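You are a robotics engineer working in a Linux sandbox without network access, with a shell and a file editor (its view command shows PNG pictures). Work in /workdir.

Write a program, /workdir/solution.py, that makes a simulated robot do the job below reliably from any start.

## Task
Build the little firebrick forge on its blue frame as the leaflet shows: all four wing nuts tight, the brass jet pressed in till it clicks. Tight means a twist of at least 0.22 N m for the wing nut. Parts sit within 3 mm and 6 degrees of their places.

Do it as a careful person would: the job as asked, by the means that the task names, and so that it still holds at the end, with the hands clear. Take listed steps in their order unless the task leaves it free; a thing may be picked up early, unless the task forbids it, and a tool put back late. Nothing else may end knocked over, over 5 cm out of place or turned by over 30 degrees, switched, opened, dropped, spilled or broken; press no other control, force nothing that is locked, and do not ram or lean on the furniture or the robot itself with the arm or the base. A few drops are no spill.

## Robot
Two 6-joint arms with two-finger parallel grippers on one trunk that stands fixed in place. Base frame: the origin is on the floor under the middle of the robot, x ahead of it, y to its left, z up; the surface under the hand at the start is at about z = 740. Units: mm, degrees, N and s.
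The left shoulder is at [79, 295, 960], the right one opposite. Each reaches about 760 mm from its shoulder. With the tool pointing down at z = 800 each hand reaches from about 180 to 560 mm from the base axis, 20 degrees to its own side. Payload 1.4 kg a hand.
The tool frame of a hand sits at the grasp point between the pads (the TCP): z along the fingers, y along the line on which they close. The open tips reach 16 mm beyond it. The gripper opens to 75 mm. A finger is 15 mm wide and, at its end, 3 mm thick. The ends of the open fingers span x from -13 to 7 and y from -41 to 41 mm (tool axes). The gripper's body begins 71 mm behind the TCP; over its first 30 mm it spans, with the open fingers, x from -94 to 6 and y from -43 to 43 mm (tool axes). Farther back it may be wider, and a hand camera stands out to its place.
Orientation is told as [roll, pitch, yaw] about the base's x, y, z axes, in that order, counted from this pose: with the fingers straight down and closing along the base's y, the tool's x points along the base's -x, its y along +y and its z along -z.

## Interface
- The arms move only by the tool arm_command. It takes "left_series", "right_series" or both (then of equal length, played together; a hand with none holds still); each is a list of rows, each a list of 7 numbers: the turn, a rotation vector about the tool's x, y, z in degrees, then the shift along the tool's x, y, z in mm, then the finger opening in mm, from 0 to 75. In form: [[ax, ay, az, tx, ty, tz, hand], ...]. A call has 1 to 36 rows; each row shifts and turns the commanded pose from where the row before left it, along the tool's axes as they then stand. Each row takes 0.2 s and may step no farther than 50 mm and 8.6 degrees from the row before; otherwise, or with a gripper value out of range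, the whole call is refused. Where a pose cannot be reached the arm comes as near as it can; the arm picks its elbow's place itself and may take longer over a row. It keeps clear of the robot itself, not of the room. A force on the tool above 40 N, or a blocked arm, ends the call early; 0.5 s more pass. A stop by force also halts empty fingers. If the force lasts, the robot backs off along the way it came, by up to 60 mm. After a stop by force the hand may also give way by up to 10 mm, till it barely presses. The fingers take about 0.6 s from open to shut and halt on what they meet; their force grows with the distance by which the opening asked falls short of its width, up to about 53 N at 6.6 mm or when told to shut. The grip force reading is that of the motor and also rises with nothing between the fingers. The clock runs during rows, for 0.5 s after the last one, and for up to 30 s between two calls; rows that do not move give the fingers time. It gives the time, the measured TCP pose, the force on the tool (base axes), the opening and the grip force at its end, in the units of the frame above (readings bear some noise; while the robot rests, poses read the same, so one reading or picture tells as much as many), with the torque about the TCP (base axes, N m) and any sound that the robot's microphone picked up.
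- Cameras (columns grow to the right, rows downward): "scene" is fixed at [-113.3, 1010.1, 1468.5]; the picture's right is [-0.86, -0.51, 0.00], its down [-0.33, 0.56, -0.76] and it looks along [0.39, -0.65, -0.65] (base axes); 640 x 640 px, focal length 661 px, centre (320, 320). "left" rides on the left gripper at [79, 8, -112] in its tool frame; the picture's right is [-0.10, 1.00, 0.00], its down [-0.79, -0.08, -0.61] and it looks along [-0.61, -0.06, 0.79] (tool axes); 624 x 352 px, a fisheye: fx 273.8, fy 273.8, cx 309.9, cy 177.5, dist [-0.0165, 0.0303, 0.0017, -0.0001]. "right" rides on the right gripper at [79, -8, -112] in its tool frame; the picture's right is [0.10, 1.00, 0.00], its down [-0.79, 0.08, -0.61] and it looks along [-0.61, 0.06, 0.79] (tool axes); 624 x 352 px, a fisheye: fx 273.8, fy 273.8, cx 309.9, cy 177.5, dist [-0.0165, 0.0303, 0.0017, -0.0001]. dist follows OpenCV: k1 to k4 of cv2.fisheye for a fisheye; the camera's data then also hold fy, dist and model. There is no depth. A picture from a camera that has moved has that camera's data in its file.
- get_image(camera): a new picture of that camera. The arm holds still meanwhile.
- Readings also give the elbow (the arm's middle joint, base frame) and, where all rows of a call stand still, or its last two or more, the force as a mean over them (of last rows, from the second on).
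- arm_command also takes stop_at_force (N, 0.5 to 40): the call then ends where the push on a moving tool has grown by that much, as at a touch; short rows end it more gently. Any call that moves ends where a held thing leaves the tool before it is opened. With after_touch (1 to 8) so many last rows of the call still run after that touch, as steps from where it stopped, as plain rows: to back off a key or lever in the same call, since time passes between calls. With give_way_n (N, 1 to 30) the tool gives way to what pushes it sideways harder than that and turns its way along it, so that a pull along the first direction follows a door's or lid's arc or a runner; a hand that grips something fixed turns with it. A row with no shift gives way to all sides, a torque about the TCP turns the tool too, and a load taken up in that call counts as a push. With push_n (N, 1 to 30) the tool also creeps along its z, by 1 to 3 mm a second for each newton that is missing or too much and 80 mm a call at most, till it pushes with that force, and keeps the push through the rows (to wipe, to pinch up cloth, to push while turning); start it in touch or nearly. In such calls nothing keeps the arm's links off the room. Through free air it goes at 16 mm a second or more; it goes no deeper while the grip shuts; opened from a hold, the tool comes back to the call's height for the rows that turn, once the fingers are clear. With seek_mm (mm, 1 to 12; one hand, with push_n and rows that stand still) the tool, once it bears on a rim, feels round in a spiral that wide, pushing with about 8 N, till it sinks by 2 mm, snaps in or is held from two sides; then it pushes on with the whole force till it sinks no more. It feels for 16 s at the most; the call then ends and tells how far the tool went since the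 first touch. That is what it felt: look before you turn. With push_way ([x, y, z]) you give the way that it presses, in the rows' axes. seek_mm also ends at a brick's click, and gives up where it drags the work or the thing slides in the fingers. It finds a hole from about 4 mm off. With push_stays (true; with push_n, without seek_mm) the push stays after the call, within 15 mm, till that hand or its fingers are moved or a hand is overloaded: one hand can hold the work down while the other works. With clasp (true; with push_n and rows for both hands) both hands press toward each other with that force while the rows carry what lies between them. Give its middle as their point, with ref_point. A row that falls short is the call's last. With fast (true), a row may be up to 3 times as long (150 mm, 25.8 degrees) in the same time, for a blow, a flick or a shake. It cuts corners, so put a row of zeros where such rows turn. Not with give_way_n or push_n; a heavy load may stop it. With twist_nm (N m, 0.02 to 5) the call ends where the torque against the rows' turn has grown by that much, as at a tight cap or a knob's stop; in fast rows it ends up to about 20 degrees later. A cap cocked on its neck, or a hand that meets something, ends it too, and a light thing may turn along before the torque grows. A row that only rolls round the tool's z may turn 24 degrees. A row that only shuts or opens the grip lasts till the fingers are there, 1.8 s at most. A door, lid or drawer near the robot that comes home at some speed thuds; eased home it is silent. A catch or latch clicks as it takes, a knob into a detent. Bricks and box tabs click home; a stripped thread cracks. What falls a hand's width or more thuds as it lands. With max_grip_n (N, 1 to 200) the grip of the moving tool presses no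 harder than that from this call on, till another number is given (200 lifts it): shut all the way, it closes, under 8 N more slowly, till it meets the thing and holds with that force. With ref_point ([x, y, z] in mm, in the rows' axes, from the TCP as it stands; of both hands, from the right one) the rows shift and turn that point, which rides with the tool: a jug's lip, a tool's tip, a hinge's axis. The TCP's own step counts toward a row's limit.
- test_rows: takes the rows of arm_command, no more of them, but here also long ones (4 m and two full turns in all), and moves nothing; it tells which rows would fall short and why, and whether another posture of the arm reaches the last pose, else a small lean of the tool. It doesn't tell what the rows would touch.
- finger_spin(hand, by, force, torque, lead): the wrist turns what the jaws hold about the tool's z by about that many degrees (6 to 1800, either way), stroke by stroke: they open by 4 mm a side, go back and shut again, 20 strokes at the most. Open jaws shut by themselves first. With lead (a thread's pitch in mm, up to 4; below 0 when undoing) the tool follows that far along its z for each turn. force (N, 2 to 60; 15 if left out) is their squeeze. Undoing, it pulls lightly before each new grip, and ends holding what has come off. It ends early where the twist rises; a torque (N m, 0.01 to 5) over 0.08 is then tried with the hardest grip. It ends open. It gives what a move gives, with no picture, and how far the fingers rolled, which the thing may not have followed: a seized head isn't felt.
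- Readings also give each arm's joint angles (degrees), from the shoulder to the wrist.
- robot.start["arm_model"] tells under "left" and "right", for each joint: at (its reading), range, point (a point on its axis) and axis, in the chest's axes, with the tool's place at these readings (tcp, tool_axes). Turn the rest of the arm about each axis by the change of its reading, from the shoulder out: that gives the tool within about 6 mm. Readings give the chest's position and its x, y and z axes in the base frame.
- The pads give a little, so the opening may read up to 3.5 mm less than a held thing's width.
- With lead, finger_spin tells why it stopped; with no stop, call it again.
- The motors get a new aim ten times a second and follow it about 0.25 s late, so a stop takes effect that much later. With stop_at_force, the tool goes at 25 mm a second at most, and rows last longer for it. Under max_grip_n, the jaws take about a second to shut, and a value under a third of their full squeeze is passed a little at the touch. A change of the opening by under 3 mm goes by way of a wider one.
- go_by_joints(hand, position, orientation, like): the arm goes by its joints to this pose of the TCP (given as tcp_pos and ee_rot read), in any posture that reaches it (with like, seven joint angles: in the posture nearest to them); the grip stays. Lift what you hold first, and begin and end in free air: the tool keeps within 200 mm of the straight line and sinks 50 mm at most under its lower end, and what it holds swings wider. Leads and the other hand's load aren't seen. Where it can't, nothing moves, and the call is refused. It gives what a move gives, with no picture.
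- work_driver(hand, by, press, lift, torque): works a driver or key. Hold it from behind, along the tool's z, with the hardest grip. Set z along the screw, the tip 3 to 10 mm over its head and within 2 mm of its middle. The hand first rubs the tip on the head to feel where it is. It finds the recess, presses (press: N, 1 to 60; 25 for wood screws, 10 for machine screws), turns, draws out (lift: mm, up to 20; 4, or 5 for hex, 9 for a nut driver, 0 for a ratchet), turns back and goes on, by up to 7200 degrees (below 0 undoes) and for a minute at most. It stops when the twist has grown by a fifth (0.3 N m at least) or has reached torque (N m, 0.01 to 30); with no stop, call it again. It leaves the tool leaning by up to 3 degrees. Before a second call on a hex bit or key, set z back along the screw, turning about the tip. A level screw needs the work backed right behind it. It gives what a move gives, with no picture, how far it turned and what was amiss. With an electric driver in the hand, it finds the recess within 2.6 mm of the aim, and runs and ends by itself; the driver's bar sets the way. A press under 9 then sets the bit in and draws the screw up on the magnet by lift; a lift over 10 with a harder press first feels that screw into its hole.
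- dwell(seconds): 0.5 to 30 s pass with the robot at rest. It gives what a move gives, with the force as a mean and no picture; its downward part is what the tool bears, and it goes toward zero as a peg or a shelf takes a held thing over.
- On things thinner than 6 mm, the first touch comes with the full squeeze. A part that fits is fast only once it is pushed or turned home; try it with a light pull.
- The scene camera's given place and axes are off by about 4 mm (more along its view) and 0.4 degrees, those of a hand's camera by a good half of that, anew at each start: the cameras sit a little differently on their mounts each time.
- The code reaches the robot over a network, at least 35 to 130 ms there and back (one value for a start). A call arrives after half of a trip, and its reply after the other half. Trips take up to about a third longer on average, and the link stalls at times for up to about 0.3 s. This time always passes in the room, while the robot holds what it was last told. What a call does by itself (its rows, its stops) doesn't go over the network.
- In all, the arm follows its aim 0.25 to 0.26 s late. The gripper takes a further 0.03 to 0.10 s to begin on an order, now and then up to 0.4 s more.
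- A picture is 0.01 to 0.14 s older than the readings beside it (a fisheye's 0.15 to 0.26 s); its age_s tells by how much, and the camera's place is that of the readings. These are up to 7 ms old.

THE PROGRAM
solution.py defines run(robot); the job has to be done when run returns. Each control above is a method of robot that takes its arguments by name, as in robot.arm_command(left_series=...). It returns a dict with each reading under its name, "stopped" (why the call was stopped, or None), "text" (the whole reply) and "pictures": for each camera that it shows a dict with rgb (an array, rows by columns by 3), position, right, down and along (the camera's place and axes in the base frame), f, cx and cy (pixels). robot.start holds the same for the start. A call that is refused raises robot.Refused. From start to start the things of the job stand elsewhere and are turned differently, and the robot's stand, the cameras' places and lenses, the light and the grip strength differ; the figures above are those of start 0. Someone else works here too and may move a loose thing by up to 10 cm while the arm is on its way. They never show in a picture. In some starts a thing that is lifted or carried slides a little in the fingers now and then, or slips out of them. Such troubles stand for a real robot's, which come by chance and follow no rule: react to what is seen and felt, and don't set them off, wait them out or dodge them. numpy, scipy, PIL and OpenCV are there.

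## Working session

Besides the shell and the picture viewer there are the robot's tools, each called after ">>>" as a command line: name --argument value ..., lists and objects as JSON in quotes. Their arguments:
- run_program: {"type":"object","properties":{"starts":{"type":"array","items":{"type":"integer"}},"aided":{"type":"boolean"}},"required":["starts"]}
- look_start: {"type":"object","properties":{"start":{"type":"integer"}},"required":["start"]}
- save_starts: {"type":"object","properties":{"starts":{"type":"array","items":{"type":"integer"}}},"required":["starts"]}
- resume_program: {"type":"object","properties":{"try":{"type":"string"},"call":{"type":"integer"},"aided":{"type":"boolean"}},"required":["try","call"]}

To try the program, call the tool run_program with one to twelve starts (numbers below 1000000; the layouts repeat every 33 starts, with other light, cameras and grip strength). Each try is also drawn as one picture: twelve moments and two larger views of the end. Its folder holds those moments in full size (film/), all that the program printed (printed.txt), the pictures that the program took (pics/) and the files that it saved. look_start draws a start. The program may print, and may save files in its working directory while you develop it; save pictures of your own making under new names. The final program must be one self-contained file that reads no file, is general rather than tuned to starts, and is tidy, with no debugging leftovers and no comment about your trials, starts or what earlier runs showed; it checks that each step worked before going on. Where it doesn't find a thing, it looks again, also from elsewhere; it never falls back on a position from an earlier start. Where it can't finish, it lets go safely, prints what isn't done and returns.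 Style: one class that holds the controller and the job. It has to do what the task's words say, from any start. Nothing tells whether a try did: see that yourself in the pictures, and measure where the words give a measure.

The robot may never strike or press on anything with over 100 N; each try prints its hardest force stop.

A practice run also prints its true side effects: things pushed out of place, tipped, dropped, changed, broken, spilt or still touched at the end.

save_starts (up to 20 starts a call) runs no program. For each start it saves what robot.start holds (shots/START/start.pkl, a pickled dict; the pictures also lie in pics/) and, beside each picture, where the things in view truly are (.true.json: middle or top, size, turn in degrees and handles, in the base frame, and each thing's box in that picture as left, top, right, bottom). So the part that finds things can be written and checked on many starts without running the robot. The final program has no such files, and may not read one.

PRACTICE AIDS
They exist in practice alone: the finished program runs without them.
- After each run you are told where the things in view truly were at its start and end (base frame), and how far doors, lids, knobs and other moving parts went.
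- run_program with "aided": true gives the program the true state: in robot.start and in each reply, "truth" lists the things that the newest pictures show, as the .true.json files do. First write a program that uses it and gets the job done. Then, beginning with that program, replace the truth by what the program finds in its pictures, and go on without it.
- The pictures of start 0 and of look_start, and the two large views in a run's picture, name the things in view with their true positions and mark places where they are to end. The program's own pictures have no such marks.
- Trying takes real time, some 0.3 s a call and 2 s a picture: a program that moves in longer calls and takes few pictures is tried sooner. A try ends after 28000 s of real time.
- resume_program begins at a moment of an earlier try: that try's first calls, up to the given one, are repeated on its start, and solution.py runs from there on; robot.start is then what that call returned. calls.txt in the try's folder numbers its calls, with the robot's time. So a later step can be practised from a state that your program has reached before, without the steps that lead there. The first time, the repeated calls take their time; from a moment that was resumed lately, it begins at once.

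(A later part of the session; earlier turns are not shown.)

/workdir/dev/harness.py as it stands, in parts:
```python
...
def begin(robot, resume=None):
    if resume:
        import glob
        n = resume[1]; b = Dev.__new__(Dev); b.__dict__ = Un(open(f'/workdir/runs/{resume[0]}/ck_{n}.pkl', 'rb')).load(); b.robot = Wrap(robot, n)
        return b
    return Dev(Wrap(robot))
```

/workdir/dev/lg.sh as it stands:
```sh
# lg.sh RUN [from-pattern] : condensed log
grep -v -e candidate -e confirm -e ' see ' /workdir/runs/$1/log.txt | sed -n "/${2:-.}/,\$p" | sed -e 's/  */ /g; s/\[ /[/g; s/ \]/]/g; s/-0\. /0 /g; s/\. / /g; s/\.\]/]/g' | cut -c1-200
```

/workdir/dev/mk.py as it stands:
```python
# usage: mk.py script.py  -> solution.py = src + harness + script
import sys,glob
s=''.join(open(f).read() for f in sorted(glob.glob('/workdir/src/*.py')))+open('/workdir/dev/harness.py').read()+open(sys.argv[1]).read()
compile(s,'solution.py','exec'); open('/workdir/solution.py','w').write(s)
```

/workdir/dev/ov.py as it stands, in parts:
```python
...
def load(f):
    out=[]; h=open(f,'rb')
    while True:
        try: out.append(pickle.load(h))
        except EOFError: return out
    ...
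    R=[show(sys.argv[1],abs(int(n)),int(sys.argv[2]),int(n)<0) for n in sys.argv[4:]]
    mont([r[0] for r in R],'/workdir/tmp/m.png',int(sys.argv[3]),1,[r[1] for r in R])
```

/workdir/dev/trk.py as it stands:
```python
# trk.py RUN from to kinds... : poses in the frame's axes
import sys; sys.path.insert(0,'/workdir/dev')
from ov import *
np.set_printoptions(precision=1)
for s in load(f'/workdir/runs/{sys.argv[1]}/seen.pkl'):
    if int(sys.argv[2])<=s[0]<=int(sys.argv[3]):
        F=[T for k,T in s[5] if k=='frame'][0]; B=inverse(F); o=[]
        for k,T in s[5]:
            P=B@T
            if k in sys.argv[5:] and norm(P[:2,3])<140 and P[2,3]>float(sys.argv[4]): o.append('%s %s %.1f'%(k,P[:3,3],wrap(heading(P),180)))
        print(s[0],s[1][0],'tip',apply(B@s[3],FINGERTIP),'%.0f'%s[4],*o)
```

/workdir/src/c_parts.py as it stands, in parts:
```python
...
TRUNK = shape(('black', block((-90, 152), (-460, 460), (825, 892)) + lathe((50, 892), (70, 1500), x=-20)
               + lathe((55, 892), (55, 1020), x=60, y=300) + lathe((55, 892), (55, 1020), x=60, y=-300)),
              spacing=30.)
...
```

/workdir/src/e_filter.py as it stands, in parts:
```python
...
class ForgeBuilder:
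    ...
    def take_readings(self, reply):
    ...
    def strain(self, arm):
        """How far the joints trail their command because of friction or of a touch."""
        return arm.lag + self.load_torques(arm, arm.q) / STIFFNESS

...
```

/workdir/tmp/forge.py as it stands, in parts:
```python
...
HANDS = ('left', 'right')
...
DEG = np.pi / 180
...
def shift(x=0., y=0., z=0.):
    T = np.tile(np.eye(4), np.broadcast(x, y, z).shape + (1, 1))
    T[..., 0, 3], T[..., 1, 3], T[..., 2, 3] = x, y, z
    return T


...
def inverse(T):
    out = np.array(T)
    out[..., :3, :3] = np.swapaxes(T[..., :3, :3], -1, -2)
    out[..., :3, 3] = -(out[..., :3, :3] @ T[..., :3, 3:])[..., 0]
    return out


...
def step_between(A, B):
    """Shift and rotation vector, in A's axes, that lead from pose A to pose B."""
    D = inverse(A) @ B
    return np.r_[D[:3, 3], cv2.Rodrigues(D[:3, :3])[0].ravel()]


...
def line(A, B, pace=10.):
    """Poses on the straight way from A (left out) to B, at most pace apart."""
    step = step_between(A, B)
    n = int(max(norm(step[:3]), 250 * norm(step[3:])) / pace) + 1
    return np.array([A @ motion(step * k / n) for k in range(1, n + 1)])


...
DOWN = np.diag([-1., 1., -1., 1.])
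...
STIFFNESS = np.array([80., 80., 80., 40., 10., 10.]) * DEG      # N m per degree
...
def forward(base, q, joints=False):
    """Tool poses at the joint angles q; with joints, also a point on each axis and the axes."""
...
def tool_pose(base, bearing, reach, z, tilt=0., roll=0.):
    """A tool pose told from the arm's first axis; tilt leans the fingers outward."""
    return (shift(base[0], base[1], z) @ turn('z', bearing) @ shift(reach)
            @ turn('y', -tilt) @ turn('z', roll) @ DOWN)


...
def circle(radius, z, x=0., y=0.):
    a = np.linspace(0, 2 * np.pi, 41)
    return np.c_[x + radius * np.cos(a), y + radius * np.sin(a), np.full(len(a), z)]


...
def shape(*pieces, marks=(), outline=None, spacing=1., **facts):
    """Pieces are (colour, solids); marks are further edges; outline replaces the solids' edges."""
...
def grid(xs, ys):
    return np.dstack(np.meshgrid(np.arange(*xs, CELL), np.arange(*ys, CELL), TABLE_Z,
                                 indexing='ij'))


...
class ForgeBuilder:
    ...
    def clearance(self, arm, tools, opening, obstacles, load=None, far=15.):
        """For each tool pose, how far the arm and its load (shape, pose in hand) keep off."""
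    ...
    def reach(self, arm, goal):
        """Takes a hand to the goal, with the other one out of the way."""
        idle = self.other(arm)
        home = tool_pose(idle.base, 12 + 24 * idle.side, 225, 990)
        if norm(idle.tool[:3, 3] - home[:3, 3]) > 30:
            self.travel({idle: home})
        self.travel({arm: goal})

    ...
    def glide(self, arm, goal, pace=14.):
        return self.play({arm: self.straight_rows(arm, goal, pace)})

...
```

```bash
cd /workdir && cat tmp/t22.py; python tmp/t22.py 023_start9 255 269; sed -n 262,268p runs/023_start9/calls.txt | cut -c1-400
```

```text
import sys; sys.path.insert(0,'/workdir/dev')
from ov import *
prev=None
for n,hand,q,lag,ld,F,M,op,held,base,tool in load(f'/workdir/runs/{sys.argv[1]}/moves.pkl'):
    if hand!=(sys.argv[4] if len(sys.argv)>4 else 'left'): continue
    if int(sys.argv[2])<=n<=int(sys.argv[3]):
        f=lambda v:' '.join('%5.2f'%x for x in v)
        print(n,'dc',f(q+lag-prev[1]),'|dq',f(q-prev[0]),'|st',f(lag+ld/STIFFNESS),'|',' '.join('%.1f'%x for x in tool[:3,3]))
    prev=(q,q+lag)
256 dc  0.16  1.19 -1.07  0.72 -0.66 -0.18 |dq  0.12  1.48 -1.61  1.30 -0.59 -0.41 |st  0.14  1.00 -0.40 -0.30 -1.15 -0.19 | 511.5 -16.5 896.3
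257 dc  0.03  0.16 -0.03 -0.46  0.02  0.05 |dq -0.01  0.81 -1.17  0.22 -0.00  0.01 |st  0.18  0.35  0.75 -0.98 -1.12 -0.14 | 513.3 -18.0 894.8
258 dc -2.19 -9.95 16.66 -8.79  0.69  2.58 |dq -2.00 -8.47 16.33 -8.19  0.22  2.19 |st -0.01 -1.16  1.08 -1.58 -0.64  0.24 | 478.6 -18.5 889.8
259 dc  0.17 -0.28  0.12  0.53 -0.36 -0.02 |dq  0.11 -0.25  0.25 -0.02 -0.40 -0.10 |st  0.05 -1.19  0.95 -1.03 -0.59  0.32 | 478.1 -18.6 891.1
260 dc  0.11 -0.08  0.25 -0.02 -0.04  0.07 |dq  0.09 -0.06  0.15  0.03  0.01 -0.01 |st  0.07 -1.21  1.05 -1.08 -0.63  0.40 | 478.0 -17.6 890.7
261 dc  0.04 -0.03  0.15  0.03 -0.05  0.09 |dq  0.02 -0.63  1.29 -0.90 -0.01  0.20 |st  0.10 -0.61 -0.09 -0.15 -0.67  0.29 | 477.2 -17.2 890.6
262 dc  0.04  1.72 -0.97 -0.33 -0.05 -0.08 |dq  0.01  0.22 -0.92  0.18 -0.01 -0.08 |st  0.13  0.89 -0.13 -0.66 -0.72  0.29 | 479.7 -18.9 893.4
263 dc -0.16  0.73  2.78 -2.52  0.93 -0.29 |dq -0.03  0.36  1.87 -2.61  0.01 -0.12 |st -0.01  1.27  0.78 -0.56  0.20  0.12 | 481.1 -19.5 882.9
265 dc  0.01 -0.70 -0.42  0.71  0.06 -0.08 |dq -0.09  0.01 -0.08  0.11  0.09  0.01 |st  0.09  0.56  0.44  0.04  0.17  0.02 | 480.1 -20.7 883.4
266 dc  0.00  0.00  0.00 -0.00  0.00  0.00 |dq  0.03 -0.07  0.03 -0.18 -0.02 -0.01 |st  0.06  0.05  0.05  0.07 -0.07 -0.00 | 480.9 -20.7 884.1
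267 dc -0.08 -1.47 -5.98  6.53  0.13  0.05 |dq -0.06 -0.33 -6.13  6.88  0.01 -0.09 |st  0.04 -1.09  0.20 -0.28  0.05  0.13 | 480.4 -21.1 912.9
269 dc  5.70  7.76 -11.65  8.03 -2.37 -6.52 |dq  5.47  5.31 -10.08  6.92 -1.50 -6.20 |st  0.27  1.35 -1.37  0.83 -0.82 -0.19 | 519.5 11.5 915.9
262 395.3 s arm_command
263 397.7 s arm_command
264 397.8 s get_image
265 399.0 s arm_command
266 400.0 s arm_command
267 401.8 s arm_command
268 401.9 s get_image
```

```bash
cd /workdir && cat > tmp/t32.py <<'E'
import sys; sys.path.insert(0,'/workdir/dev')
from ov import *
import matplotlib; matplotlib.use('Agg'); import matplotlib.pyplot as P
runs=sys.argv[1:]
f,ax=P.subplots(2*len(runs),2,figsize=(16,3*2*len(runs)),squeeze=False)
for r,run in enumerate(runs):
  M=load(f'/workdir/runs/{run}/moves.pkl')
  for h,hand in enumerate(HANDS):
    m=[x for x in M if x[1]==hand]; n=[x[0] for x in m]
    D=[]
    for x in m:
        q,lag,ld,base=x[2],x[3],x[4],x[9]
        A=forward(base,q+lag+ld/STIFFNESS); B=forward(base,q)
        s=step_between(B,A); D.append(np.r_[B[:3,:3]@s[:3],B[:3,:3]@s[3:]/DEG])
    D=np.array(D)
    for k in range(2):
        ax[2*r+h,k].plot(n,D[:,3*k:3*k+3],'.-',lw=.3); ax[2*r+h,k].set_ylim((-15,15) if k==0 else (-2.5,2.5)); ax[2*r+h,k].grid(); ax[2*r+h,k].set_title(run+hand)
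P.tight_layout(); P.savefig('/workdir/tmp/m.png',dpi=70)
E
python tmp/t32.py 023_start2 023_start9 2>&1 | tail -3
```

```text
    import matplotlib; matplotlib.use('Agg'); import matplotlib.pyplot as P
    ^^^^^^^^^^^^^^^^^
ModuleNotFoundError: No module named 'matplotlib'
```

```bash
cd /workdir && cat > dev/plot.py <<'E'
import numpy as np, cv2
COL=[(0,0,220),(0,160,0),(220,0,0),(0,160,200),(200,0,200),(160,160,0),(0,0,0)]
def panel(x,Y,lim,title='',w=640,h=220):
    im=np.full((h,w,3),255,np.uint8); x=np.array(x,float); Y=np.array(Y,float).reshape(len(x),-1)
    X=lambda v:int(30+(v-x.min())/(np.ptp(x)+1e-9)*(w-40)); Z=lambda v:int(h-15-(np.clip(v,*lim)-lim[0])/(lim[1]-lim[0])*(h-30))
    for v in np.linspace(*lim,7): cv2.line(im,(30,Z(v)),(w,Z(v)),(210,)*3); cv2.putText(im,'%.3g'%v,(0,Z(v)+3),0,.33,(0,0,0))
    for v in np.linspace(x.min(),x.max(),9): cv2.line(im,(X(v),15),(X(v),h-15),(225,)*3); cv2.putText(im,'%.0f'%v,(X(v)-10,h-3),0,.33,(0,0,0))
    for k in range(Y.shape[1]):
        for a,b in zip(x,Y[:,k]): cv2.circle(im,(X(a),Z(b)),1,COL[k],-1)
    cv2.putText(im,title,(40,11),0,.4,(0,0,0)); return im
def save(rows): cv2.imwrite('/workdir/tmp/m.png',np.vstack([np.hstack(r) for r in rows]))
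E
cat > tmp/t32.py <<'E'
import sys; sys.path.insert(0,'/workdir/dev')
from ov import *
from plot import panel,save
R=[]
for run in sys.argv[1:]:
  M=load(f'/workdir/runs/{run}/moves.pkl')
  for h,hand in enumerate(HANDS):
    m=[x for x in M if x[1]==hand]; n=[x[0] for x in m]
    D=np.array([x[3]+x[4]/STIFFNESS for x in m])
    R.append([panel(n,D[:,1:4],(-3,3),run+hand+' J2 r J3 g J4 b'),panel(n,D[:,[0,4,5]],(-1.5,1.5),'J1 J5 J6')])
save(R)
E
python tmp/t32.py 023_start2 023_start9 2>&1 | tail -3
```

```text
(no output)
```

View /workdir/tmp/m.png

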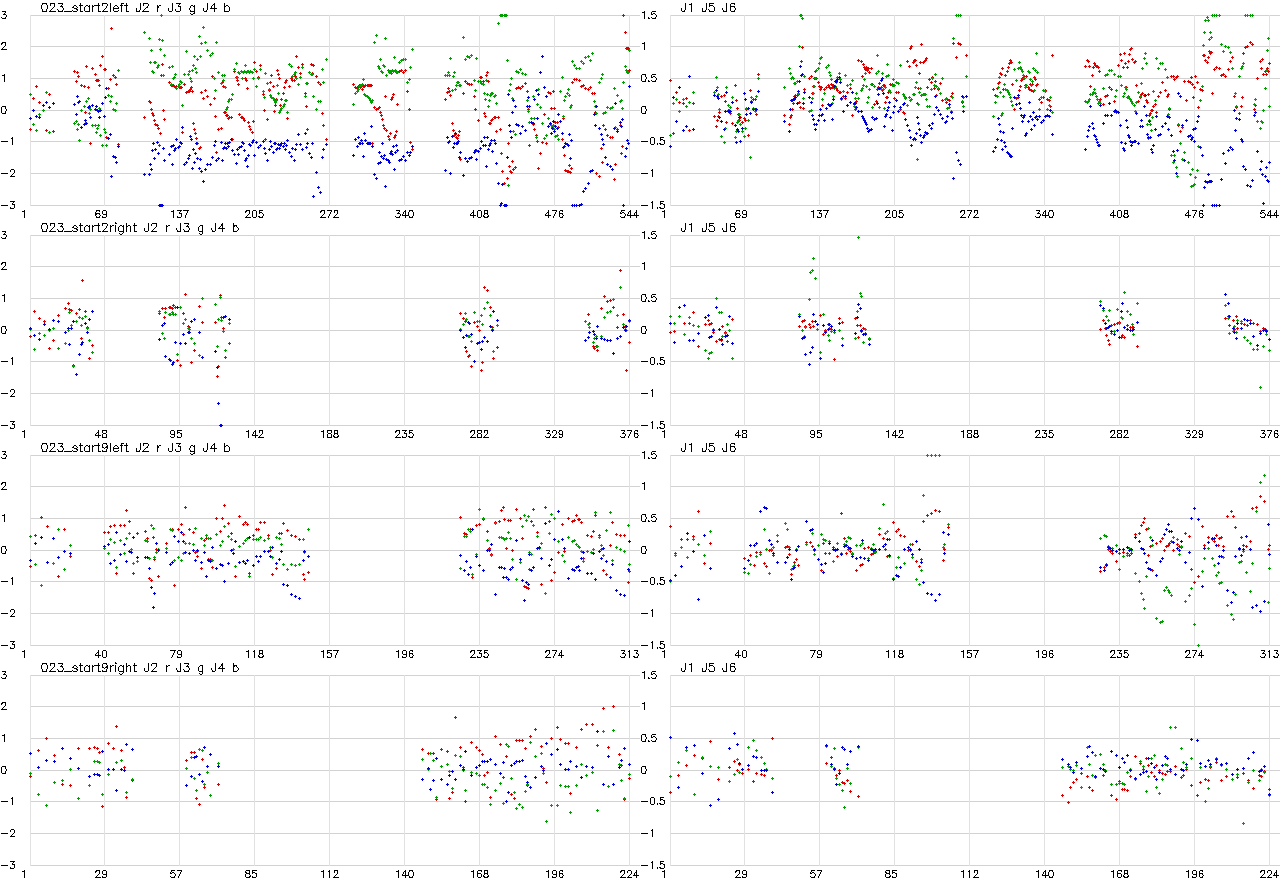

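```bash
cd /workdir && sh dev/lg.sh 023_start2 SITE | sed -n '1,75p' | grep -v inhand | cut -c1-150; cat > tmp/t33.py <<'E'
import sys; sys.path.insert(0,'/workdir/dev')
from ov import *
for n,hand,q,lag,ld,F,M,op,held,base,tool in load(f'/workdir/runs/{sys.argv[1]}/moves.pkl'):
    if hand!=(sys.argv[4] if len(sys.argv)>4 else 'left'): continue
    if int(sys.argv[2])<=n<=int(sys.argv[3]):
        f=lambda v:' '.join('%.1f'%x for x in v)
        print(n,'c',f(q+lag),'|st',f(lag+ld/STIFFNESS),'|',' '.join('%.0f'%x for x in tool[:3,3]),'%.0f'%op,held or '')
E
python tmp/t33.py 023_start2 66 108
```

```text
[21 21] SITE [430 40] -90.00 ['long']
[21 21] PARK long [430 -370] 24.23
[21 21] PICK long right [578.2 -107.9 792.4] tilt 28 [12 0 37.6] [23.5 61.5 56.9 38.6 -18 -35.5]
[25 58] settle 1 [0.4 0.3 -1.7] 0.02
[26 59] settle 0 [0.3 0.4 -0.2] -0.06
[27 61] grip 37.70
[29 63] BRING [430 -370 740] 12.58 [-11.7 22.3 129.4 1.2 3.9 9.9]
[30 66] excess [-0.2 0.5 0.3 -1.4 0.5 0.4]
[33 69] settle 1 [2.2 -0.5 1.9] -0.22
[39 75] PARK long [455 530] 24.87
[39 75] PICK long left [438.8 -23.9 792.6] tilt 19 [0 0 36.8] [-41.4 54.8 68 42.7 10.3 33.5]
[43 84] settle 1 [-1.6 -0.2 -3.7] -0.07
[44 85] settle 0 [1 -1.1 0] 0.04
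[45 87] grip 37.70
[47 89] BRING [455 530 740] 12.48 [30.4 44.9 87.4 33.4 -8 -28.8]
[51 99] settle 1 [1.2 0 0.9] 0.19
[57 105] PARK nut [205 -20] 2.51
[57 105] PICK nut left [630.7 77.2 758.6] tilt 40 [0 0 5.6] [-21.1 68.1 57.9 15.7 -3 -2.6]
[64 114] settle 5 [0.8 -3.3 2.7] -2.72
[68 118] settle 2 [-1.1 1.2 -0.1] 0.21
[69 119] grip 14.30
[71 120] BRING [205 -20 740] 2.66 [-54.6 27.1 140.9 -18.3 -31.4 -40.1]
[74 130] settle 0 [1.5 -2 1.1] -0.34
[80 135] PARK nut [255 30] 11.04
[80 135] PICK nut right [323.7 28 759.5] tilt 14 [0 0 3.4] [52.2 44.6 94.5 29.4 8 37.5]
[81 141] excess [0.6 -1.1 1.2 -1.2 0.5 0.3]
[85 147] settle 2 [-2 0 2.1] -2.67
[91 152] settle 4 [0.8 1.4 -0.7] 0.15
[92 153] grip 13.50
[94 154] BRING [255 30 740] 3.92 [60.2 38 107.3 20.7 -0.7 -0.2]
[97 158] settle 0 [0.8 1.4 2.3] 0.08
[103 163] CHECKPOINT frame
[105 171] excess [-0.1 -0.2 2.5 -2 0.3 -0.2]
[109 177] carry [1.1 0.4 8.8] [-0.9 -0.1 -2.4] [36.4, 36.4]
[116 182] settle 6 [2.1 0.3 -13.7] 0.08
[116 182] settle 0 [1.3 0.3 2.9] -0.21
[117 184] grip [7.3, 7.3]
[118 186] carry [-12.2 -2.3 3] [-3.9 -6.5 -7.7] [7.3, 7.3]
[119 189] carry [-13.6 -3.8 6.5] [-5.4 -8.8 -4.7] [7.3, 7.3]
[120 191] carry [-20 -2.3 16] [-11.4 -10.2 0.5] [7.3, 7.3]
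[121 193] carry [-21 -3 13.9] [-12.2 -10.2 -3.3] [7.3, 7.3]
[123 196] carry [-0.7 -2.7 8] [-0.7 -0.5 -1.8] [36.1, 36.4]
[125 196] frame off [7.2 -13.8 0] [0 0 2.2]
[125 196] CHECKPOINT flat
[125 196] FETCH flat 16.69 [7, 2]
[125 196] PICK flat left [430.8 328.9 779.1] tilt 1 [-24 0 22.6] [5.7 45 91.5 44.5 1.2 17.9]
[127 202] excess [0.5 0.9 1.4 -1.4 0 0.2]
[129 203] settle 1 [1.4 1.4 -6.9] 0.14
[137 210] settle 6 [9.8 0.8 -1.9] 0.04
[138 212] grip 54.60
[140 213] BRING [470.2 34.7 760] 8.65 [-34.3 64.6 48.6 69.3 1 -52.2]
[141 220] excess [0.3 0.8 1.1 -1.7 0.3 -0.2]
[142 220] CHECKPOINT held flat
[147 225] settle 4 [3.3 -2.2 -4.8] 0.07
[155 232] settle 6 [1.9 -1 -16.2] -0.02
[157 234] peck [0 0] -> [2.7 -3.7 7.6] [-0.9 -0.2 -0.4] [0.2 0.6 2.1 -2 0.2 0.2]
[159 237] peck [-1.8 2.4] -> [2.4 -1 8.1] [-0.7 -0.2 -0] [0.2 0.3 2.6 -2.2 0.3 -0]
[161 240] peck [-3.1 2.5] -> [1.3 -0.4 8.4] [-0.7 -0.4 -0.2] [0.2 0.6 2.1 -1.9 0.5 0.2]
67 c -20.1 68.9 57.3 16.3 -9.0 -10.1 |st -0.2 1.7 -1.1 0.2 -0.3 -0.3 | 628 82 758 75 
68 c -20.1 68.9 57.3 15.3 -9.6 -9.3 |st -0.1 1.3 -0.6 -0.2 -0.4 0.3 | 631 78 759 75 
69 c -20.1 68.9 57.3 15.3 -9.6 -9.3 |st -0.2 1.3 -0.7 0.4 -0.3 0.2 | 632 78 759 14 
70 c -19.7 63.3 56.7 19.4 -9.3 -9.6 |st 0.0 -0.9 -1.1 0.7 0.0 -0.1 | 630 79 787 14 nut
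72 c -54.5 20.8 140.2 -11.9 -31.8 -40.2 |st -0.4 0.7 0.5 -0.9 -0.2 0.0 | 210 -11 785 14 nut
74 c -53.5 27.2 143.7 -23.8 -33.4 -38.8 |st 0.3 1.0 0.3 -0.8 -0.8 -0.1 | 204 -7 760 14 nut
75 c -53.6 28.9 143.8 -25.4 -32.6 -38.6 |st 0.1 2.6 0.4 -2.1 0.2 0.1 | 204 -8 760 14 nut
77 c -53.7 26.4 143.4 -23.3 -32.7 -38.7 |st 0.2 1.1 0.0 -1.5 0.0 0.0 | 203 -8 763 14 nut
78 c -53.7 26.4 143.4 -23.3 -32.7 -38.7 |st 0.2 1.0 -0.0 -1.5 -0.0 0.0 | 203 -8 763 28 
79 c -53.8 16.7 142.0 -12.5 -32.8 -39.1 |st -0.1 0.8 0.2 -1.7 0.2 0.0 | 204 -8 803 28 
81 c 34.3 0.9 102.4 78.1 1.6 2.4 |st 0.6 -1.1 1.2 -1.2 0.5 0.3 | 245 429 992 28 
105 c -8.6 40.2 61.3 59.7 -1.5 -4.7 |st -0.1 -0.2 2.5 -2.0 0.3 -0.2 | 529 229 946 36 
```

```bash
cd /workdir && python tmp/t33.py 023_start2 478 496; python tmp/t33.py 023_start2 533 545; python tmp/t33.py 023_start4 228 245 right; python dev/trk.py 023_start2 482 515 100 flat bored | sed 's/  */ /g' | cut -c1-150; ls runs/023_start2 | head -30
```

```text
478 c 15.1 15.7 139.8 14.9 -2.2 -18.0 |st 0.4 -0.4 -0.8 -0.6 -1.0 -0.2 | 283 371 773 55 
479 c 14.5 8.9 137.9 24.1 -1.0 -17.7 |st 0.0 -0.6 -0.9 -0.1 -0.6 -0.1 | 277 371 802 55 flat
481 c -48.8 26.8 89.0 56.8 -6.0 -38.1 |st 0.3 -0.4 0.6 -0.4 0.1 -0.6 | 311 17 895 55 flat
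483 c -48.3 26.3 89.6 56.4 -5.8 -38.6 |st 0.3 -0.9 1.0 -0.7 0.4 -0.7 | 313 19 895 55 flat
484 c -45.4 32.2 82.8 58.6 -6.4 -41.6 |st 0.9 -0.3 -0.2 -1.2 1.0 -1.9 | 331 21 883 55 flat
485 c -45.3 31.0 83.3 58.7 -6.3 -40.9 |st 0.9 -1.4 0.3 -1.2 1.2 -1.2 | 331 21 884 55 flat
486 c -45.1 30.5 83.5 58.8 -6.4 -40.8 |st 0.8 -1.9 0.4 -1.1 1.4 -1.1 | 332 22 884 55 flat
487 c -44.9 30.4 83.6 58.8 -6.7 -40.8 |st 0.8 -1.9 0.5 -1.1 1.5 -1.1 | 332 22 884 55 flat
488 c -44.7 30.4 83.7 58.8 -7.0 -40.8 |st 0.8 -2.0 0.7 -1.1 1.4 -1.0 | 332 22 884 55 flat
489 c -44.6 30.4 83.8 58.9 -7.3 -40.9 |st 0.9 -1.8 0.5 -0.8 1.1 -1.1 | 332 23 884 55 flat
490 c -44.6 30.2 83.0 58.6 -7.3 -40.9 |st 0.9 -2.0 0.1 -1.5 1.2 -1.1 | 332 23 885 55 flat
491 c -44.6 30.2 83.2 59.1 -7.4 -40.9 |st 0.9 -1.9 0.2 -1.0 1.1 -1.1 | 332 23 885 55 flat
492 c -45.6 32.9 85.6 55.5 -6.4 -41.3 |st 0.3 0.9 1.5 -3.4 1.5 -1.6 | 331 22 882 55 flat
494 c -45.1 33.7 84.3 56.0 -6.4 -42.4 |st 0.6 1.0 1.4 -3.9 1.8 -2.6 | 331 22 883 55 flat
496 c -45.1 33.4 84.7 55.9 -6.5 -43.1 |st 0.7 1.0 1.3 -3.7 1.8 -3.1 | 331 21 882 55 flat
533 c -33.8 6.9 148.3 17.4 -22.8 -66.5 |st 0.5 -0.6 0.5 -0.7 -0.2 -0.6 | 224 156 785 39 
535 c -33.4 8.4 148.7 17.0 -23.0 -66.9 |st 0.8 -0.5 0.3 -0.4 -0.3 -0.9 | 220 160 778 39 
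536 c -33.2 7.5 148.7 16.4 -23.2 -67.1 |st 0.6 -1.4 0.3 -0.5 -0.2 -0.8 | 222 158 779 39 
537 c -32.9 7.0 148.7 15.9 -23.1 -67.4 |st 0.8 -1.1 0.0 -0.3 -0.2 -1.0 | 225 157 781 39 
538 c -33.6 14.2 150.2 9.2 -22.9 -67.1 |st 0.6 3.0 0.9 -4.9 -0.0 -1.5 | 219 159 769 38 
540 c -33.2 13.1 150.5 13.1 -22.9 -66.7 |st 0.6 2.4 1.4 -1.5 0.3 -1.0 | 221 158 772 39 
541 c -33.0 12.6 150.3 13.5 -22.6 -66.8 |st 0.6 1.9 1.3 -1.2 0.6 -0.9 | 221 159 771 39 
542 c -33.1 12.7 150.3 13.6 -22.3 -67.0 |st 0.6 2.0 1.2 -1.0 0.9 -1.1 | 221 158 771 39 
543 c -33.0 12.7 150.3 13.5 -22.1 -67.0 |st 0.6 2.0 1.2 -1.1 1.1 -1.1 | 221 159 771 39 
544 c -33.0 12.7 150.3 13.5 -22.1 -67.0 |st 0.7 1.3 1.9 0.7 0.1 -0.8 | 232 155 771 0 
229 c -8.0 72.1 32.5 58.7 -42.0 -65.5 |st -0.2 0.2 0.7 -0.8 -0.3 -0.1 | 614 -457 828 52 
231 c -8.2 72.6 33.0 58.4 -42.6 -66.1 |st -0.2 -0.2 0.9 -0.5 -0.5 -0.4 | 613 -460 819 52 
232 c -8.0 73.9 37.4 52.9 -42.4 -66.3 |st -0.1 -0.2 2.0 -1.1 -0.4 -0.4 | 615 -460 793 52 
234 c -8.0 73.9 36.6 54.5 -43.1 -65.3 |st -0.1 -0.6 1.8 -0.9 -0.3 0.4 | 610 -462 792 52 
235 c -8.0 73.9 36.0 54.3 -43.3 -65.1 |st 0.0 -0.8 1.2 -0.5 -0.3 0.1 | 610 -464 791 52 
236 c -8.0 72.7 36.0 53.7 -42.0 -65.1 |st -0.1 -1.8 2.0 -1.4 0.2 0.2 | 614 -461 795 52 
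237 c -8.2 72.6 35.2 54.1 -41.8 -65.0 |st -0.2 -2.0 2.8 -1.4 0.3 0.3 | 618 -462 803 52 
238 c -8.4 72.6 33.6 54.5 -41.6 -65.0 |st -0.3 -1.7 1.0 -0.8 0.3 0.4 | 619 -462 804 52 
239 c -8.5 72.3 33.8 54.3 -41.6 -64.9 |st -0.4 -1.8 1.2 -1.1 0.4 0.4 | 619 -463 805 52 
240 c -8.6 72.2 33.8 54.3 -41.6 -64.8 |st -0.3 -1.6 1.0 -0.9 0.3 0.5 | 620 -464 808 52 
241 c -8.6 72.2 33.8 54.3 -41.6 -64.8 |st -0.3 -2.1 2.9 -2.4 0.3 0.5 | 620 -464 812 37 
482 l tip [ 15.8 -105.1 138.9] 55 flat [ 1.6 55.2 109.4] 2.6 flat [ 4.4 -105.3 123.2] 0.1 bored [ 1.4 -6.4 110. ] 1.8
493 l tip [ 11. -85.2 125.9] 55 flat [ 1.6 55.2 109.4] 2.6 flat [ -0.4 -86.4 110.3] 1.1 bored [ 1.4 -6.4 110. ] 1.8
495 l tip [ 11.6 -85. 126.2] 55 flat [ 1.6 55.2 109.4] 2.6 flat [ 0.6 -86.3 110.5] 1.1 bored [ 1.4 -6.4 110. ] 1.8
497 l tip [ 11.7 -85.5 125.9] 55 flat [ 1.6 55.2 109.4] 2.6 flat [ 0.7 -86.8 110.2] 0.9 bored [ 1.4 -6.4 110. ] 1.8
499 l tip [ 11.8 -86. 125.7] 55 flat [ 1.6 55.2 109.4] 2.6 flat [ 0.6 -87.2 110. ] 0.5 bored [ 1.4 -6.4 110. ] 1.8
501 l tip [ 11.7 -78.6 125.4] 55 flat [ 1.6 55.2 109.4] 2.6 flat [ 0.3 -78.9 109.8] -1.7 bored [ 1.2 -16.6 110. ] 3.0
503 l tip [ 13. -76.9 124.6] 55 flat [ 1.6 55.2 109.4] 2.6 flat [ 1.2 -77.2 109.1] -1.0 bored [ 2. -16.1 110. ] 3.1
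505 l tip [ 13.8 -76.4 124.6] 55 flat [ 1.6 55.2 109.4] 2.6 flat [ 2.2 -77. 109. ] -0.3 bored [ 2.2 -15.9 110.1] 3.1
507 l tip [ 13.5 -76.1 124.5] 55 flat [ -1.5 40.9 109.3] 1.9 flat [ 2.3 -76.6 108.8] -0.4 bored [ 2.3 -15.6 110.2] 3.2
509 l tip [ 13. -75.6 124.2] 55 flat [ -1.4 40.8 109.3] 2.2 flat [ 2.1 -76. 108.4] -0.3 bored [ 2.3 -15.4 110.2] 3.2
511 l tip [ 12. -74.7 124.3] 55 flat [ -1.2 41.3 109.3] 2.2 flat [ 1.2 -75. 108.6] -0.2 bored [ 2.2 -13.2 110.2] 2.5
515 l tip [ 10.6 -77.4 147.2] 59 flat [ -0.2 48.2 109.3] 2.5 flat [ 0.4 -74.5 109. ] -0.3 bored [ 2.3 -7.6 110.2] 2.5
calls.txt
ck_103.pkl
ck_125.pkl
ck_142.pkl
ck_171.pkl
ck_187.pkl
ck_21.pkl
ck_215.pkl
ck_237.pkl
ck_268.pkl
ck_280.pkl
ck_292.pkl
ck_314.pkl
ck_346.pkl
ck_359.pkl
ck_375.pkl
ck_394.pkl
ck_406.pkl
ck_426.pkl
ck_469.pkl
ck_482.pkl
ck_532.pkl
film
film.png
log.txt
moves.pkl
pics
printed.txt
seen.pkl
solution.py
```

```bash
cd /workdir && python dev/ov.py 023_start2 1 2 482 493 501 535 && cp tmp/m.png tmp/m1.png && python dev/ov.py 023_start9 1 2 264 268 && python -c "
import cv2,numpy as np
cv2.imwrite('tmp/m.png',np.vstack([cv2.imread('tmp/m1.png'),cv2.imread('tmp/m.png')]))"
```

```text
(no output)
```

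View /workdir/tmp/m.png

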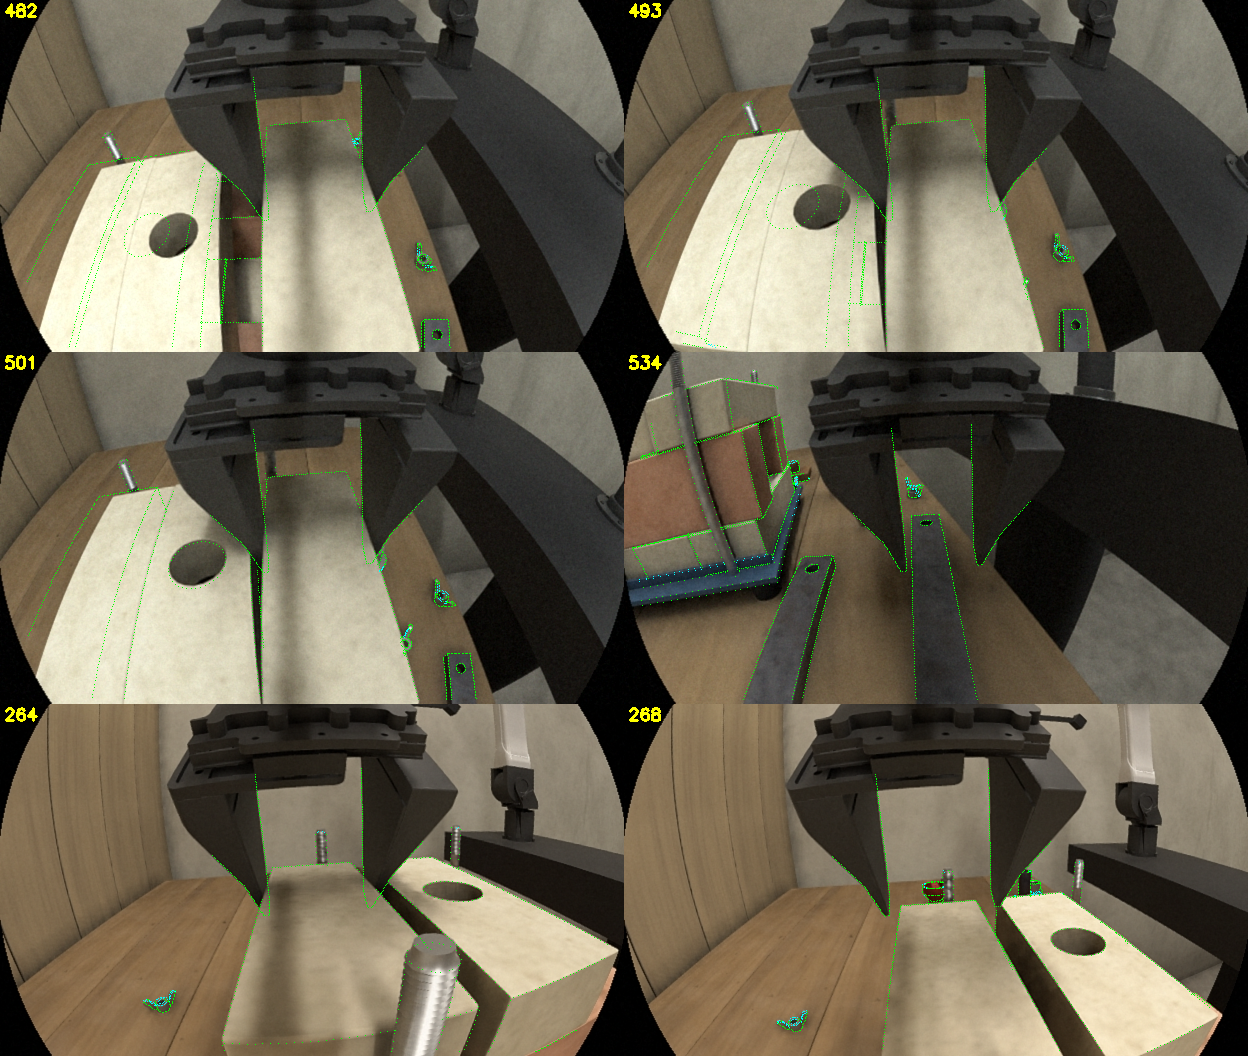

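```bash
cd /workdir && python dev/ov.py 023_start2 1 2 454 457 466 469; python tmp/t33.py 023_start2 450 471
```

```text
451 c -25.8 45.2 65.1 58.9 -23.5 -59.0 |st 0.2 0.6 0.3 0.1 0.5 -0.1 | 475 62 880 55 flat
452 c -25.8 45.2 65.1 58.9 -23.5 -59.0 |st 0.2 0.0 -0.0 0.4 -0.1 -0.3 | 476 61 880 58 
453 c -26.1 44.1 58.8 65.2 -23.5 -58.7 |st 0.0 -1.1 -0.4 0.1 0.0 -0.1 | 475 62 905 58 
455 c -22.6 51.2 49.7 62.7 -33.3 -59.0 |st 0.5 -0.4 -0.3 -0.4 -0.7 -0.4 | 511 45 905 0 
457 c -22.4 51.1 56.2 56.1 -33.6 -59.3 |st 0.5 -0.5 0.4 -0.4 -0.8 -0.7 | 514 45 880 0 
458 c -22.0 50.9 56.3 56.0 -33.9 -59.6 |st 0.5 -0.6 -0.3 0.3 -0.7 -0.8 | 516 48 878 0 
459 c -22.0 50.8 55.7 56.6 -34.1 -59.8 |st 0.5 -0.8 -0.9 0.6 -0.9 -1.0 | 515 48 877 0 
460 c -22.0 50.6 55.4 57.0 -34.3 -59.9 |st 0.5 -1.0 0.2 -0.3 -1.0 -0.6 | 516 48 883 0 
461 c -23.4 47.1 62.5 53.0 -33.2 -58.0 |st -0.2 -1.8 0.7 0.5 -0.2 0.3 | 508 47 876 0 
463 c -23.6 47.1 62.6 53.2 -33.5 -57.8 |st -0.3 -1.4 0.1 1.2 -0.5 0.2 | 507 47 876 0 
465 c -23.7 47.1 62.7 53.4 -33.8 -57.6 |st -0.3 -1.0 -0.4 1.7 -0.8 -0.2 | 505 46 876 0 
467 c -22.6 50.7 58.2 55.3 -33.6 -59.0 |st 0.5 -0.1 -0.9 0.7 -0.7 -0.8 | 508 46 871 0 
468 c -23.2 49.7 53.4 60.8 -32.8 -58.2 |st 0.2 -1.1 -0.8 0.4 -0.2 -0.2 | 506 46 892 0 
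470 c 14.6 10.0 138.3 23.8 -2.0 -17.3 |st 0.4 0.6 -0.3 -0.5 -0.8 -0.4 | 282 369 805 69 
```

View /workdir/tmp/m.png

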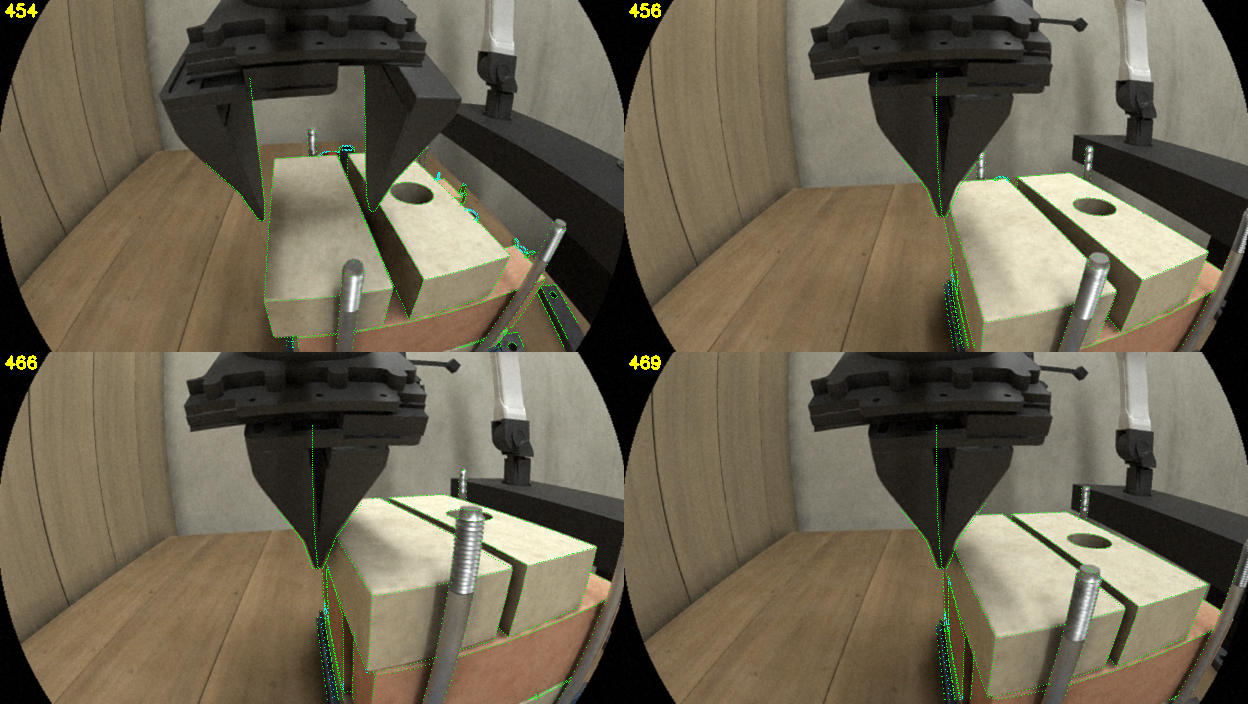

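```bash
cd /workdir
cat > dev/x_b.py <<'E'
def run(robot):
    b=begin(robot,('023_start9',314)); b.dice=np.random.default_rng(0); L,R=b.arms; r=b.robot
    b.glide(L,shift(z=50)@L.tool)
    print(b.reply['text'][:900]); print(list(b.reply))
    b.reach(L,tool_pose(L.base,10,330,960))
    def euler(T):
        M=(T@inverse(DOWN))[:3,:3]
        return np.degrees([np.arctan2(M[2,1],M[2,2]),-np.arcsin(M[2,0]),np.arctan2(M[1,0],M[0,0])]).tolist()
    np.set_printoptions(precision=2)
    for k in range(6):
        t=r.t; q0=L.q
        if k>=3: L.aim=shift(2,2,2)@L.aim
        rep=r.go_by_joints(hand='left',position=L.aim[:3,3].tolist(),orientation=euler(L.aim)); b.take_readings(rep)
        print('%.1f'%(r.t-t),L.q-q0,b.strain(L))
    print(rep['text'][:300])
    def test(T):
        s=step_between(L.aim,T); rep=r.test_rows(left_series=[np.r_[s[3:]/DEG,s[:3],30].tolist()]); return rep
    for q in ([-53.6,28.9,143.8,-25.4,-32.6,-38.6],[-33.6,14.2,150.2,9.2,-22.9,-67.1],[-54.5,20.8,140.2,-11.9,-31.8,-40.2],[0,10,150,10,0,0]):
        T=forward(L.base,np.array(q)); rep=test(T); print({k:v for k,v in rep.items()}, b.clearance(L,T[None],30,[(TRUNK,np.eye(4))],far=99.))
E
python dev/mk.py dev/x_b.py
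```

```text
(no output)
```

>>> resume_program --try "023_start9" --call 314

```text
start 9: the program ran to its end; ended at 466 s after 12 calls; force stops 0; side effects: none; picture: runs/024_start9/film.png
truly, at the start (base frame, mm): forge frame middle [451.0, 1.0, 822.0], turned -79.0 degrees; flat firebrick middle [291.0, 186.0, 756.0], turned -3.0 degrees; flat firebrick middle [490.0, 171.0, 756.0], turned -2.0 degrees; flat firebrick middle [301.0, 264.0, 756.0], turned 2.0 degrees; flat firebrick middle [504.0, 285.0, 756.0], turned 0.0 degrees; flat firebrick middle [300.0, 412.0, 756.0], turned 169.0 degrees; bored firebrick middle [476.0, 367.0, 756.0], turned 9.0 degrees; long firebrick middle [470.0, -145.0, 768.0], turned -91.0 degrees; clamp bar middle [233.0, -34.0, 745.0], turned -88.0 degrees; long firebrick middle [504.0, -231.0, 768.0], turned -87.0 degrees; clamp bar middle [298.0, 41.0, 745.0], turned -86.0 degrees; short firebrick middle [653.0, -301.0, 768.0], turned -179.0 degrees; burner nozzle middle [264.0, -398.0, 763.0], turned -7.0 degrees; burner pipe middle [324.0, -298.0, 796.0], turned -111.0 degrees; air bell middle [468.0, -413.0, 765.0], turned 94.0 degrees; wing nut middle [308.0, -142.0, 749.0], turned 107.0 degrees
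truly, at the end (base frame, mm): forge frame middle [415.0, 1.0, 822.0], turned -89.0 degrees; flat firebrick middle [359.0, 2.0, 865.0], turned -91.0 degrees; flat firebrick middle [359.0, 2.0, 776.0], turned -90.0 degrees; flat firebrick middle [414.0, 2.0, 776.0], turned -90.0 degrees; flat firebrick middle [469.0, 3.0, 776.0], turned -90.0 degrees; flat firebrick middle [472.0, -1.0, 865.0], turned 91.0 degrees; bored firebrick middle [414.0, 1.0, 865.0], turned -91.0 degrees; long firebrick middle [414.0, -55.0, 820.0], turned -90.0 degrees; clamp bar middle [233.0, -34.0, 745.0], turned -88.0 degrees; long firebrick middle [414.0, 57.0, 820.0], turned -89.0 degrees; clamp bar middle [354.0, 501.0, 745.0], turned 0.0 degrees; burner nozzle middle [264.0, -398.0, 763.0], turned -7.0 degrees; burner pipe middle [324.0, -298.0, 796.0], turned -111.0 degrees; air bell middle [468.0, -413.0, 765.0], turned 94.0 degrees; wing nut middle [308.0, -142.0, 749.0], turned 107.0 degrees; wing nut middle [489.0, -337.0, 749.0], turned 137.0 degrees
, 190.0, 1196.1]
right_tcp_pos: [277.3, -349.1, 984.6]
right_ee_rot: [-2.1, -2.1, -10.8]
right_ft_force: [0.7, 1.2, -0.3]
right_torque: [0.01, -0.04, 0.0]
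right_opening: 42.4
right_gripper_force: 0.0
right_joint angles: [-11.2, -3.2, 0.0, 106.3, 74.7, 92.1, -0.3]
right_elbow: [65.0, -300.9, 1223.8]
left joints allow a turn about the tool's z of: [80.0, -160.0]
chest position: [-0.0, 0.1, 960.0]
chest axes: [[1.0, 0.0, 0.0], [0.0, 1.0, 0.0], [0.0, 0.0, 1.0]]
['stopped', 'text', 'time', 'left_tcp_pos', 'left_ee_rot', 'left_ft_force', 'left_torque', 'left_opening', 'left_gripper_force', 'left_joint angles', 'left_elbow', 'right_tcp_pos', 'right_ee_rot', 'right_ft_force', 'right_torque', 'right_opening', 'right_gripper_force', 'right_joint angles', 'right_elbow', "left joints allow a turn about the tool's z of", 'chest position', 'chest axes', 'pictures']
0.8 [ 0.14  0.04  0.51 -0.1   0.01  0.01] [ 0.15 -0.42  0.2  -0.03  0.07  0.23]
0.8 [ 0.02  0.02 -0.02  0.06  0.01 -0.01] [ 0.13 -0.44  0.22 -0.09  0.06  0.24]
0.8 [-0.   -0.03  0.05 -0.03  0.   -0.  ] [ 0.13 -0.41  0.17 -0.06  0.06  0.24]
0.8 [ 0.2  -0.01 -0.12  0.09 -0.01 -0.08] [ 0.19  0.1  -0.85  0.47  0.05  0.06]
0.8 [ 0.27  0.   -1.13  0.48 -0.   -0.01] [ 0.17  0.61 -0.88  0.62  0.04 -0.19]
0.9 [ 0.21  0.28 -1.31  0.69  0.   -0.2 ] [ 0.22  0.85 -0.75  0.57  0.03 -0.24]
time: 465.8
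left_tcp_pos: [389.4, 360.8, 964.7]
left_ee_rot: [2.0, -3.8, 9.8]
left_ft_force: [-2.6, -0.8, -1.3]
left_torque: [-0.01, 0.0, 0.03]
left_opening: 0.0
left_gripper_force: 37.1
left_joint angles: [-9.5, 20.1, 0.0, 83.8, 72.3, 92.0, 0.3]
left_elbow: [169.0, 317.9, 1208.1]
right_tcp_pos: [27
{'stopped': None, 'text': 'every row is in reach', 'every row is in reach': '', 'pictures': {}} [4.53]
{'stopped': None, 'text': 'every row is in reach', 'every row is in reach': '', 'pictures': {}} [20.89]
{'stopped': None, 'text': 'every row is in reach', 'every row is in reach': '', 'pictures': {}} [4.98]
{'stopped': None, 'text': "left hand would fall short: row 1 (row 1: the arm would meet the robot's body; short by 8.0 mm and 0.0 degrees; no clear posture reaches the last pose from here; it does with the tool turned by [-10.0, 11.0, -2.0] degrees about the base axes)", 'left hand would fall short': "row 1 (row 1: the arm would meet the robot's body; short by 8.0 mm and 0.0 degrees; no clear posture reaches the last pose from here; it does with the tool turned by [-10.0, 11.0, -2.0] degrees about the base axes)", 'pictures': {}} [-10.35]
```

```bash
cd /workdir && ls runs/023_start2/film; python dev/ov.py 023_start2 1 2 73 76 539 80; cp tmp/m.png tmp/m1.png; python - <<'E'
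import cv2,numpy as np
a=cv2.imread('/workdir/runs/023_start2/film.png')[600:,:1248]; b=cv2.imread('/workdir/tmp/m1.png')
cv2.imwrite('/workdir/tmp/m.png',np.vstack([a,b]))
E
```

```text
00_0s.png
01_54s.png
02_78s.png
03_102s.png
04_135s.png
05_175s.png
06_234s.png
07_294s.png
08_371s.png
09_459s.png
10_566s.png
11_688s.png
```

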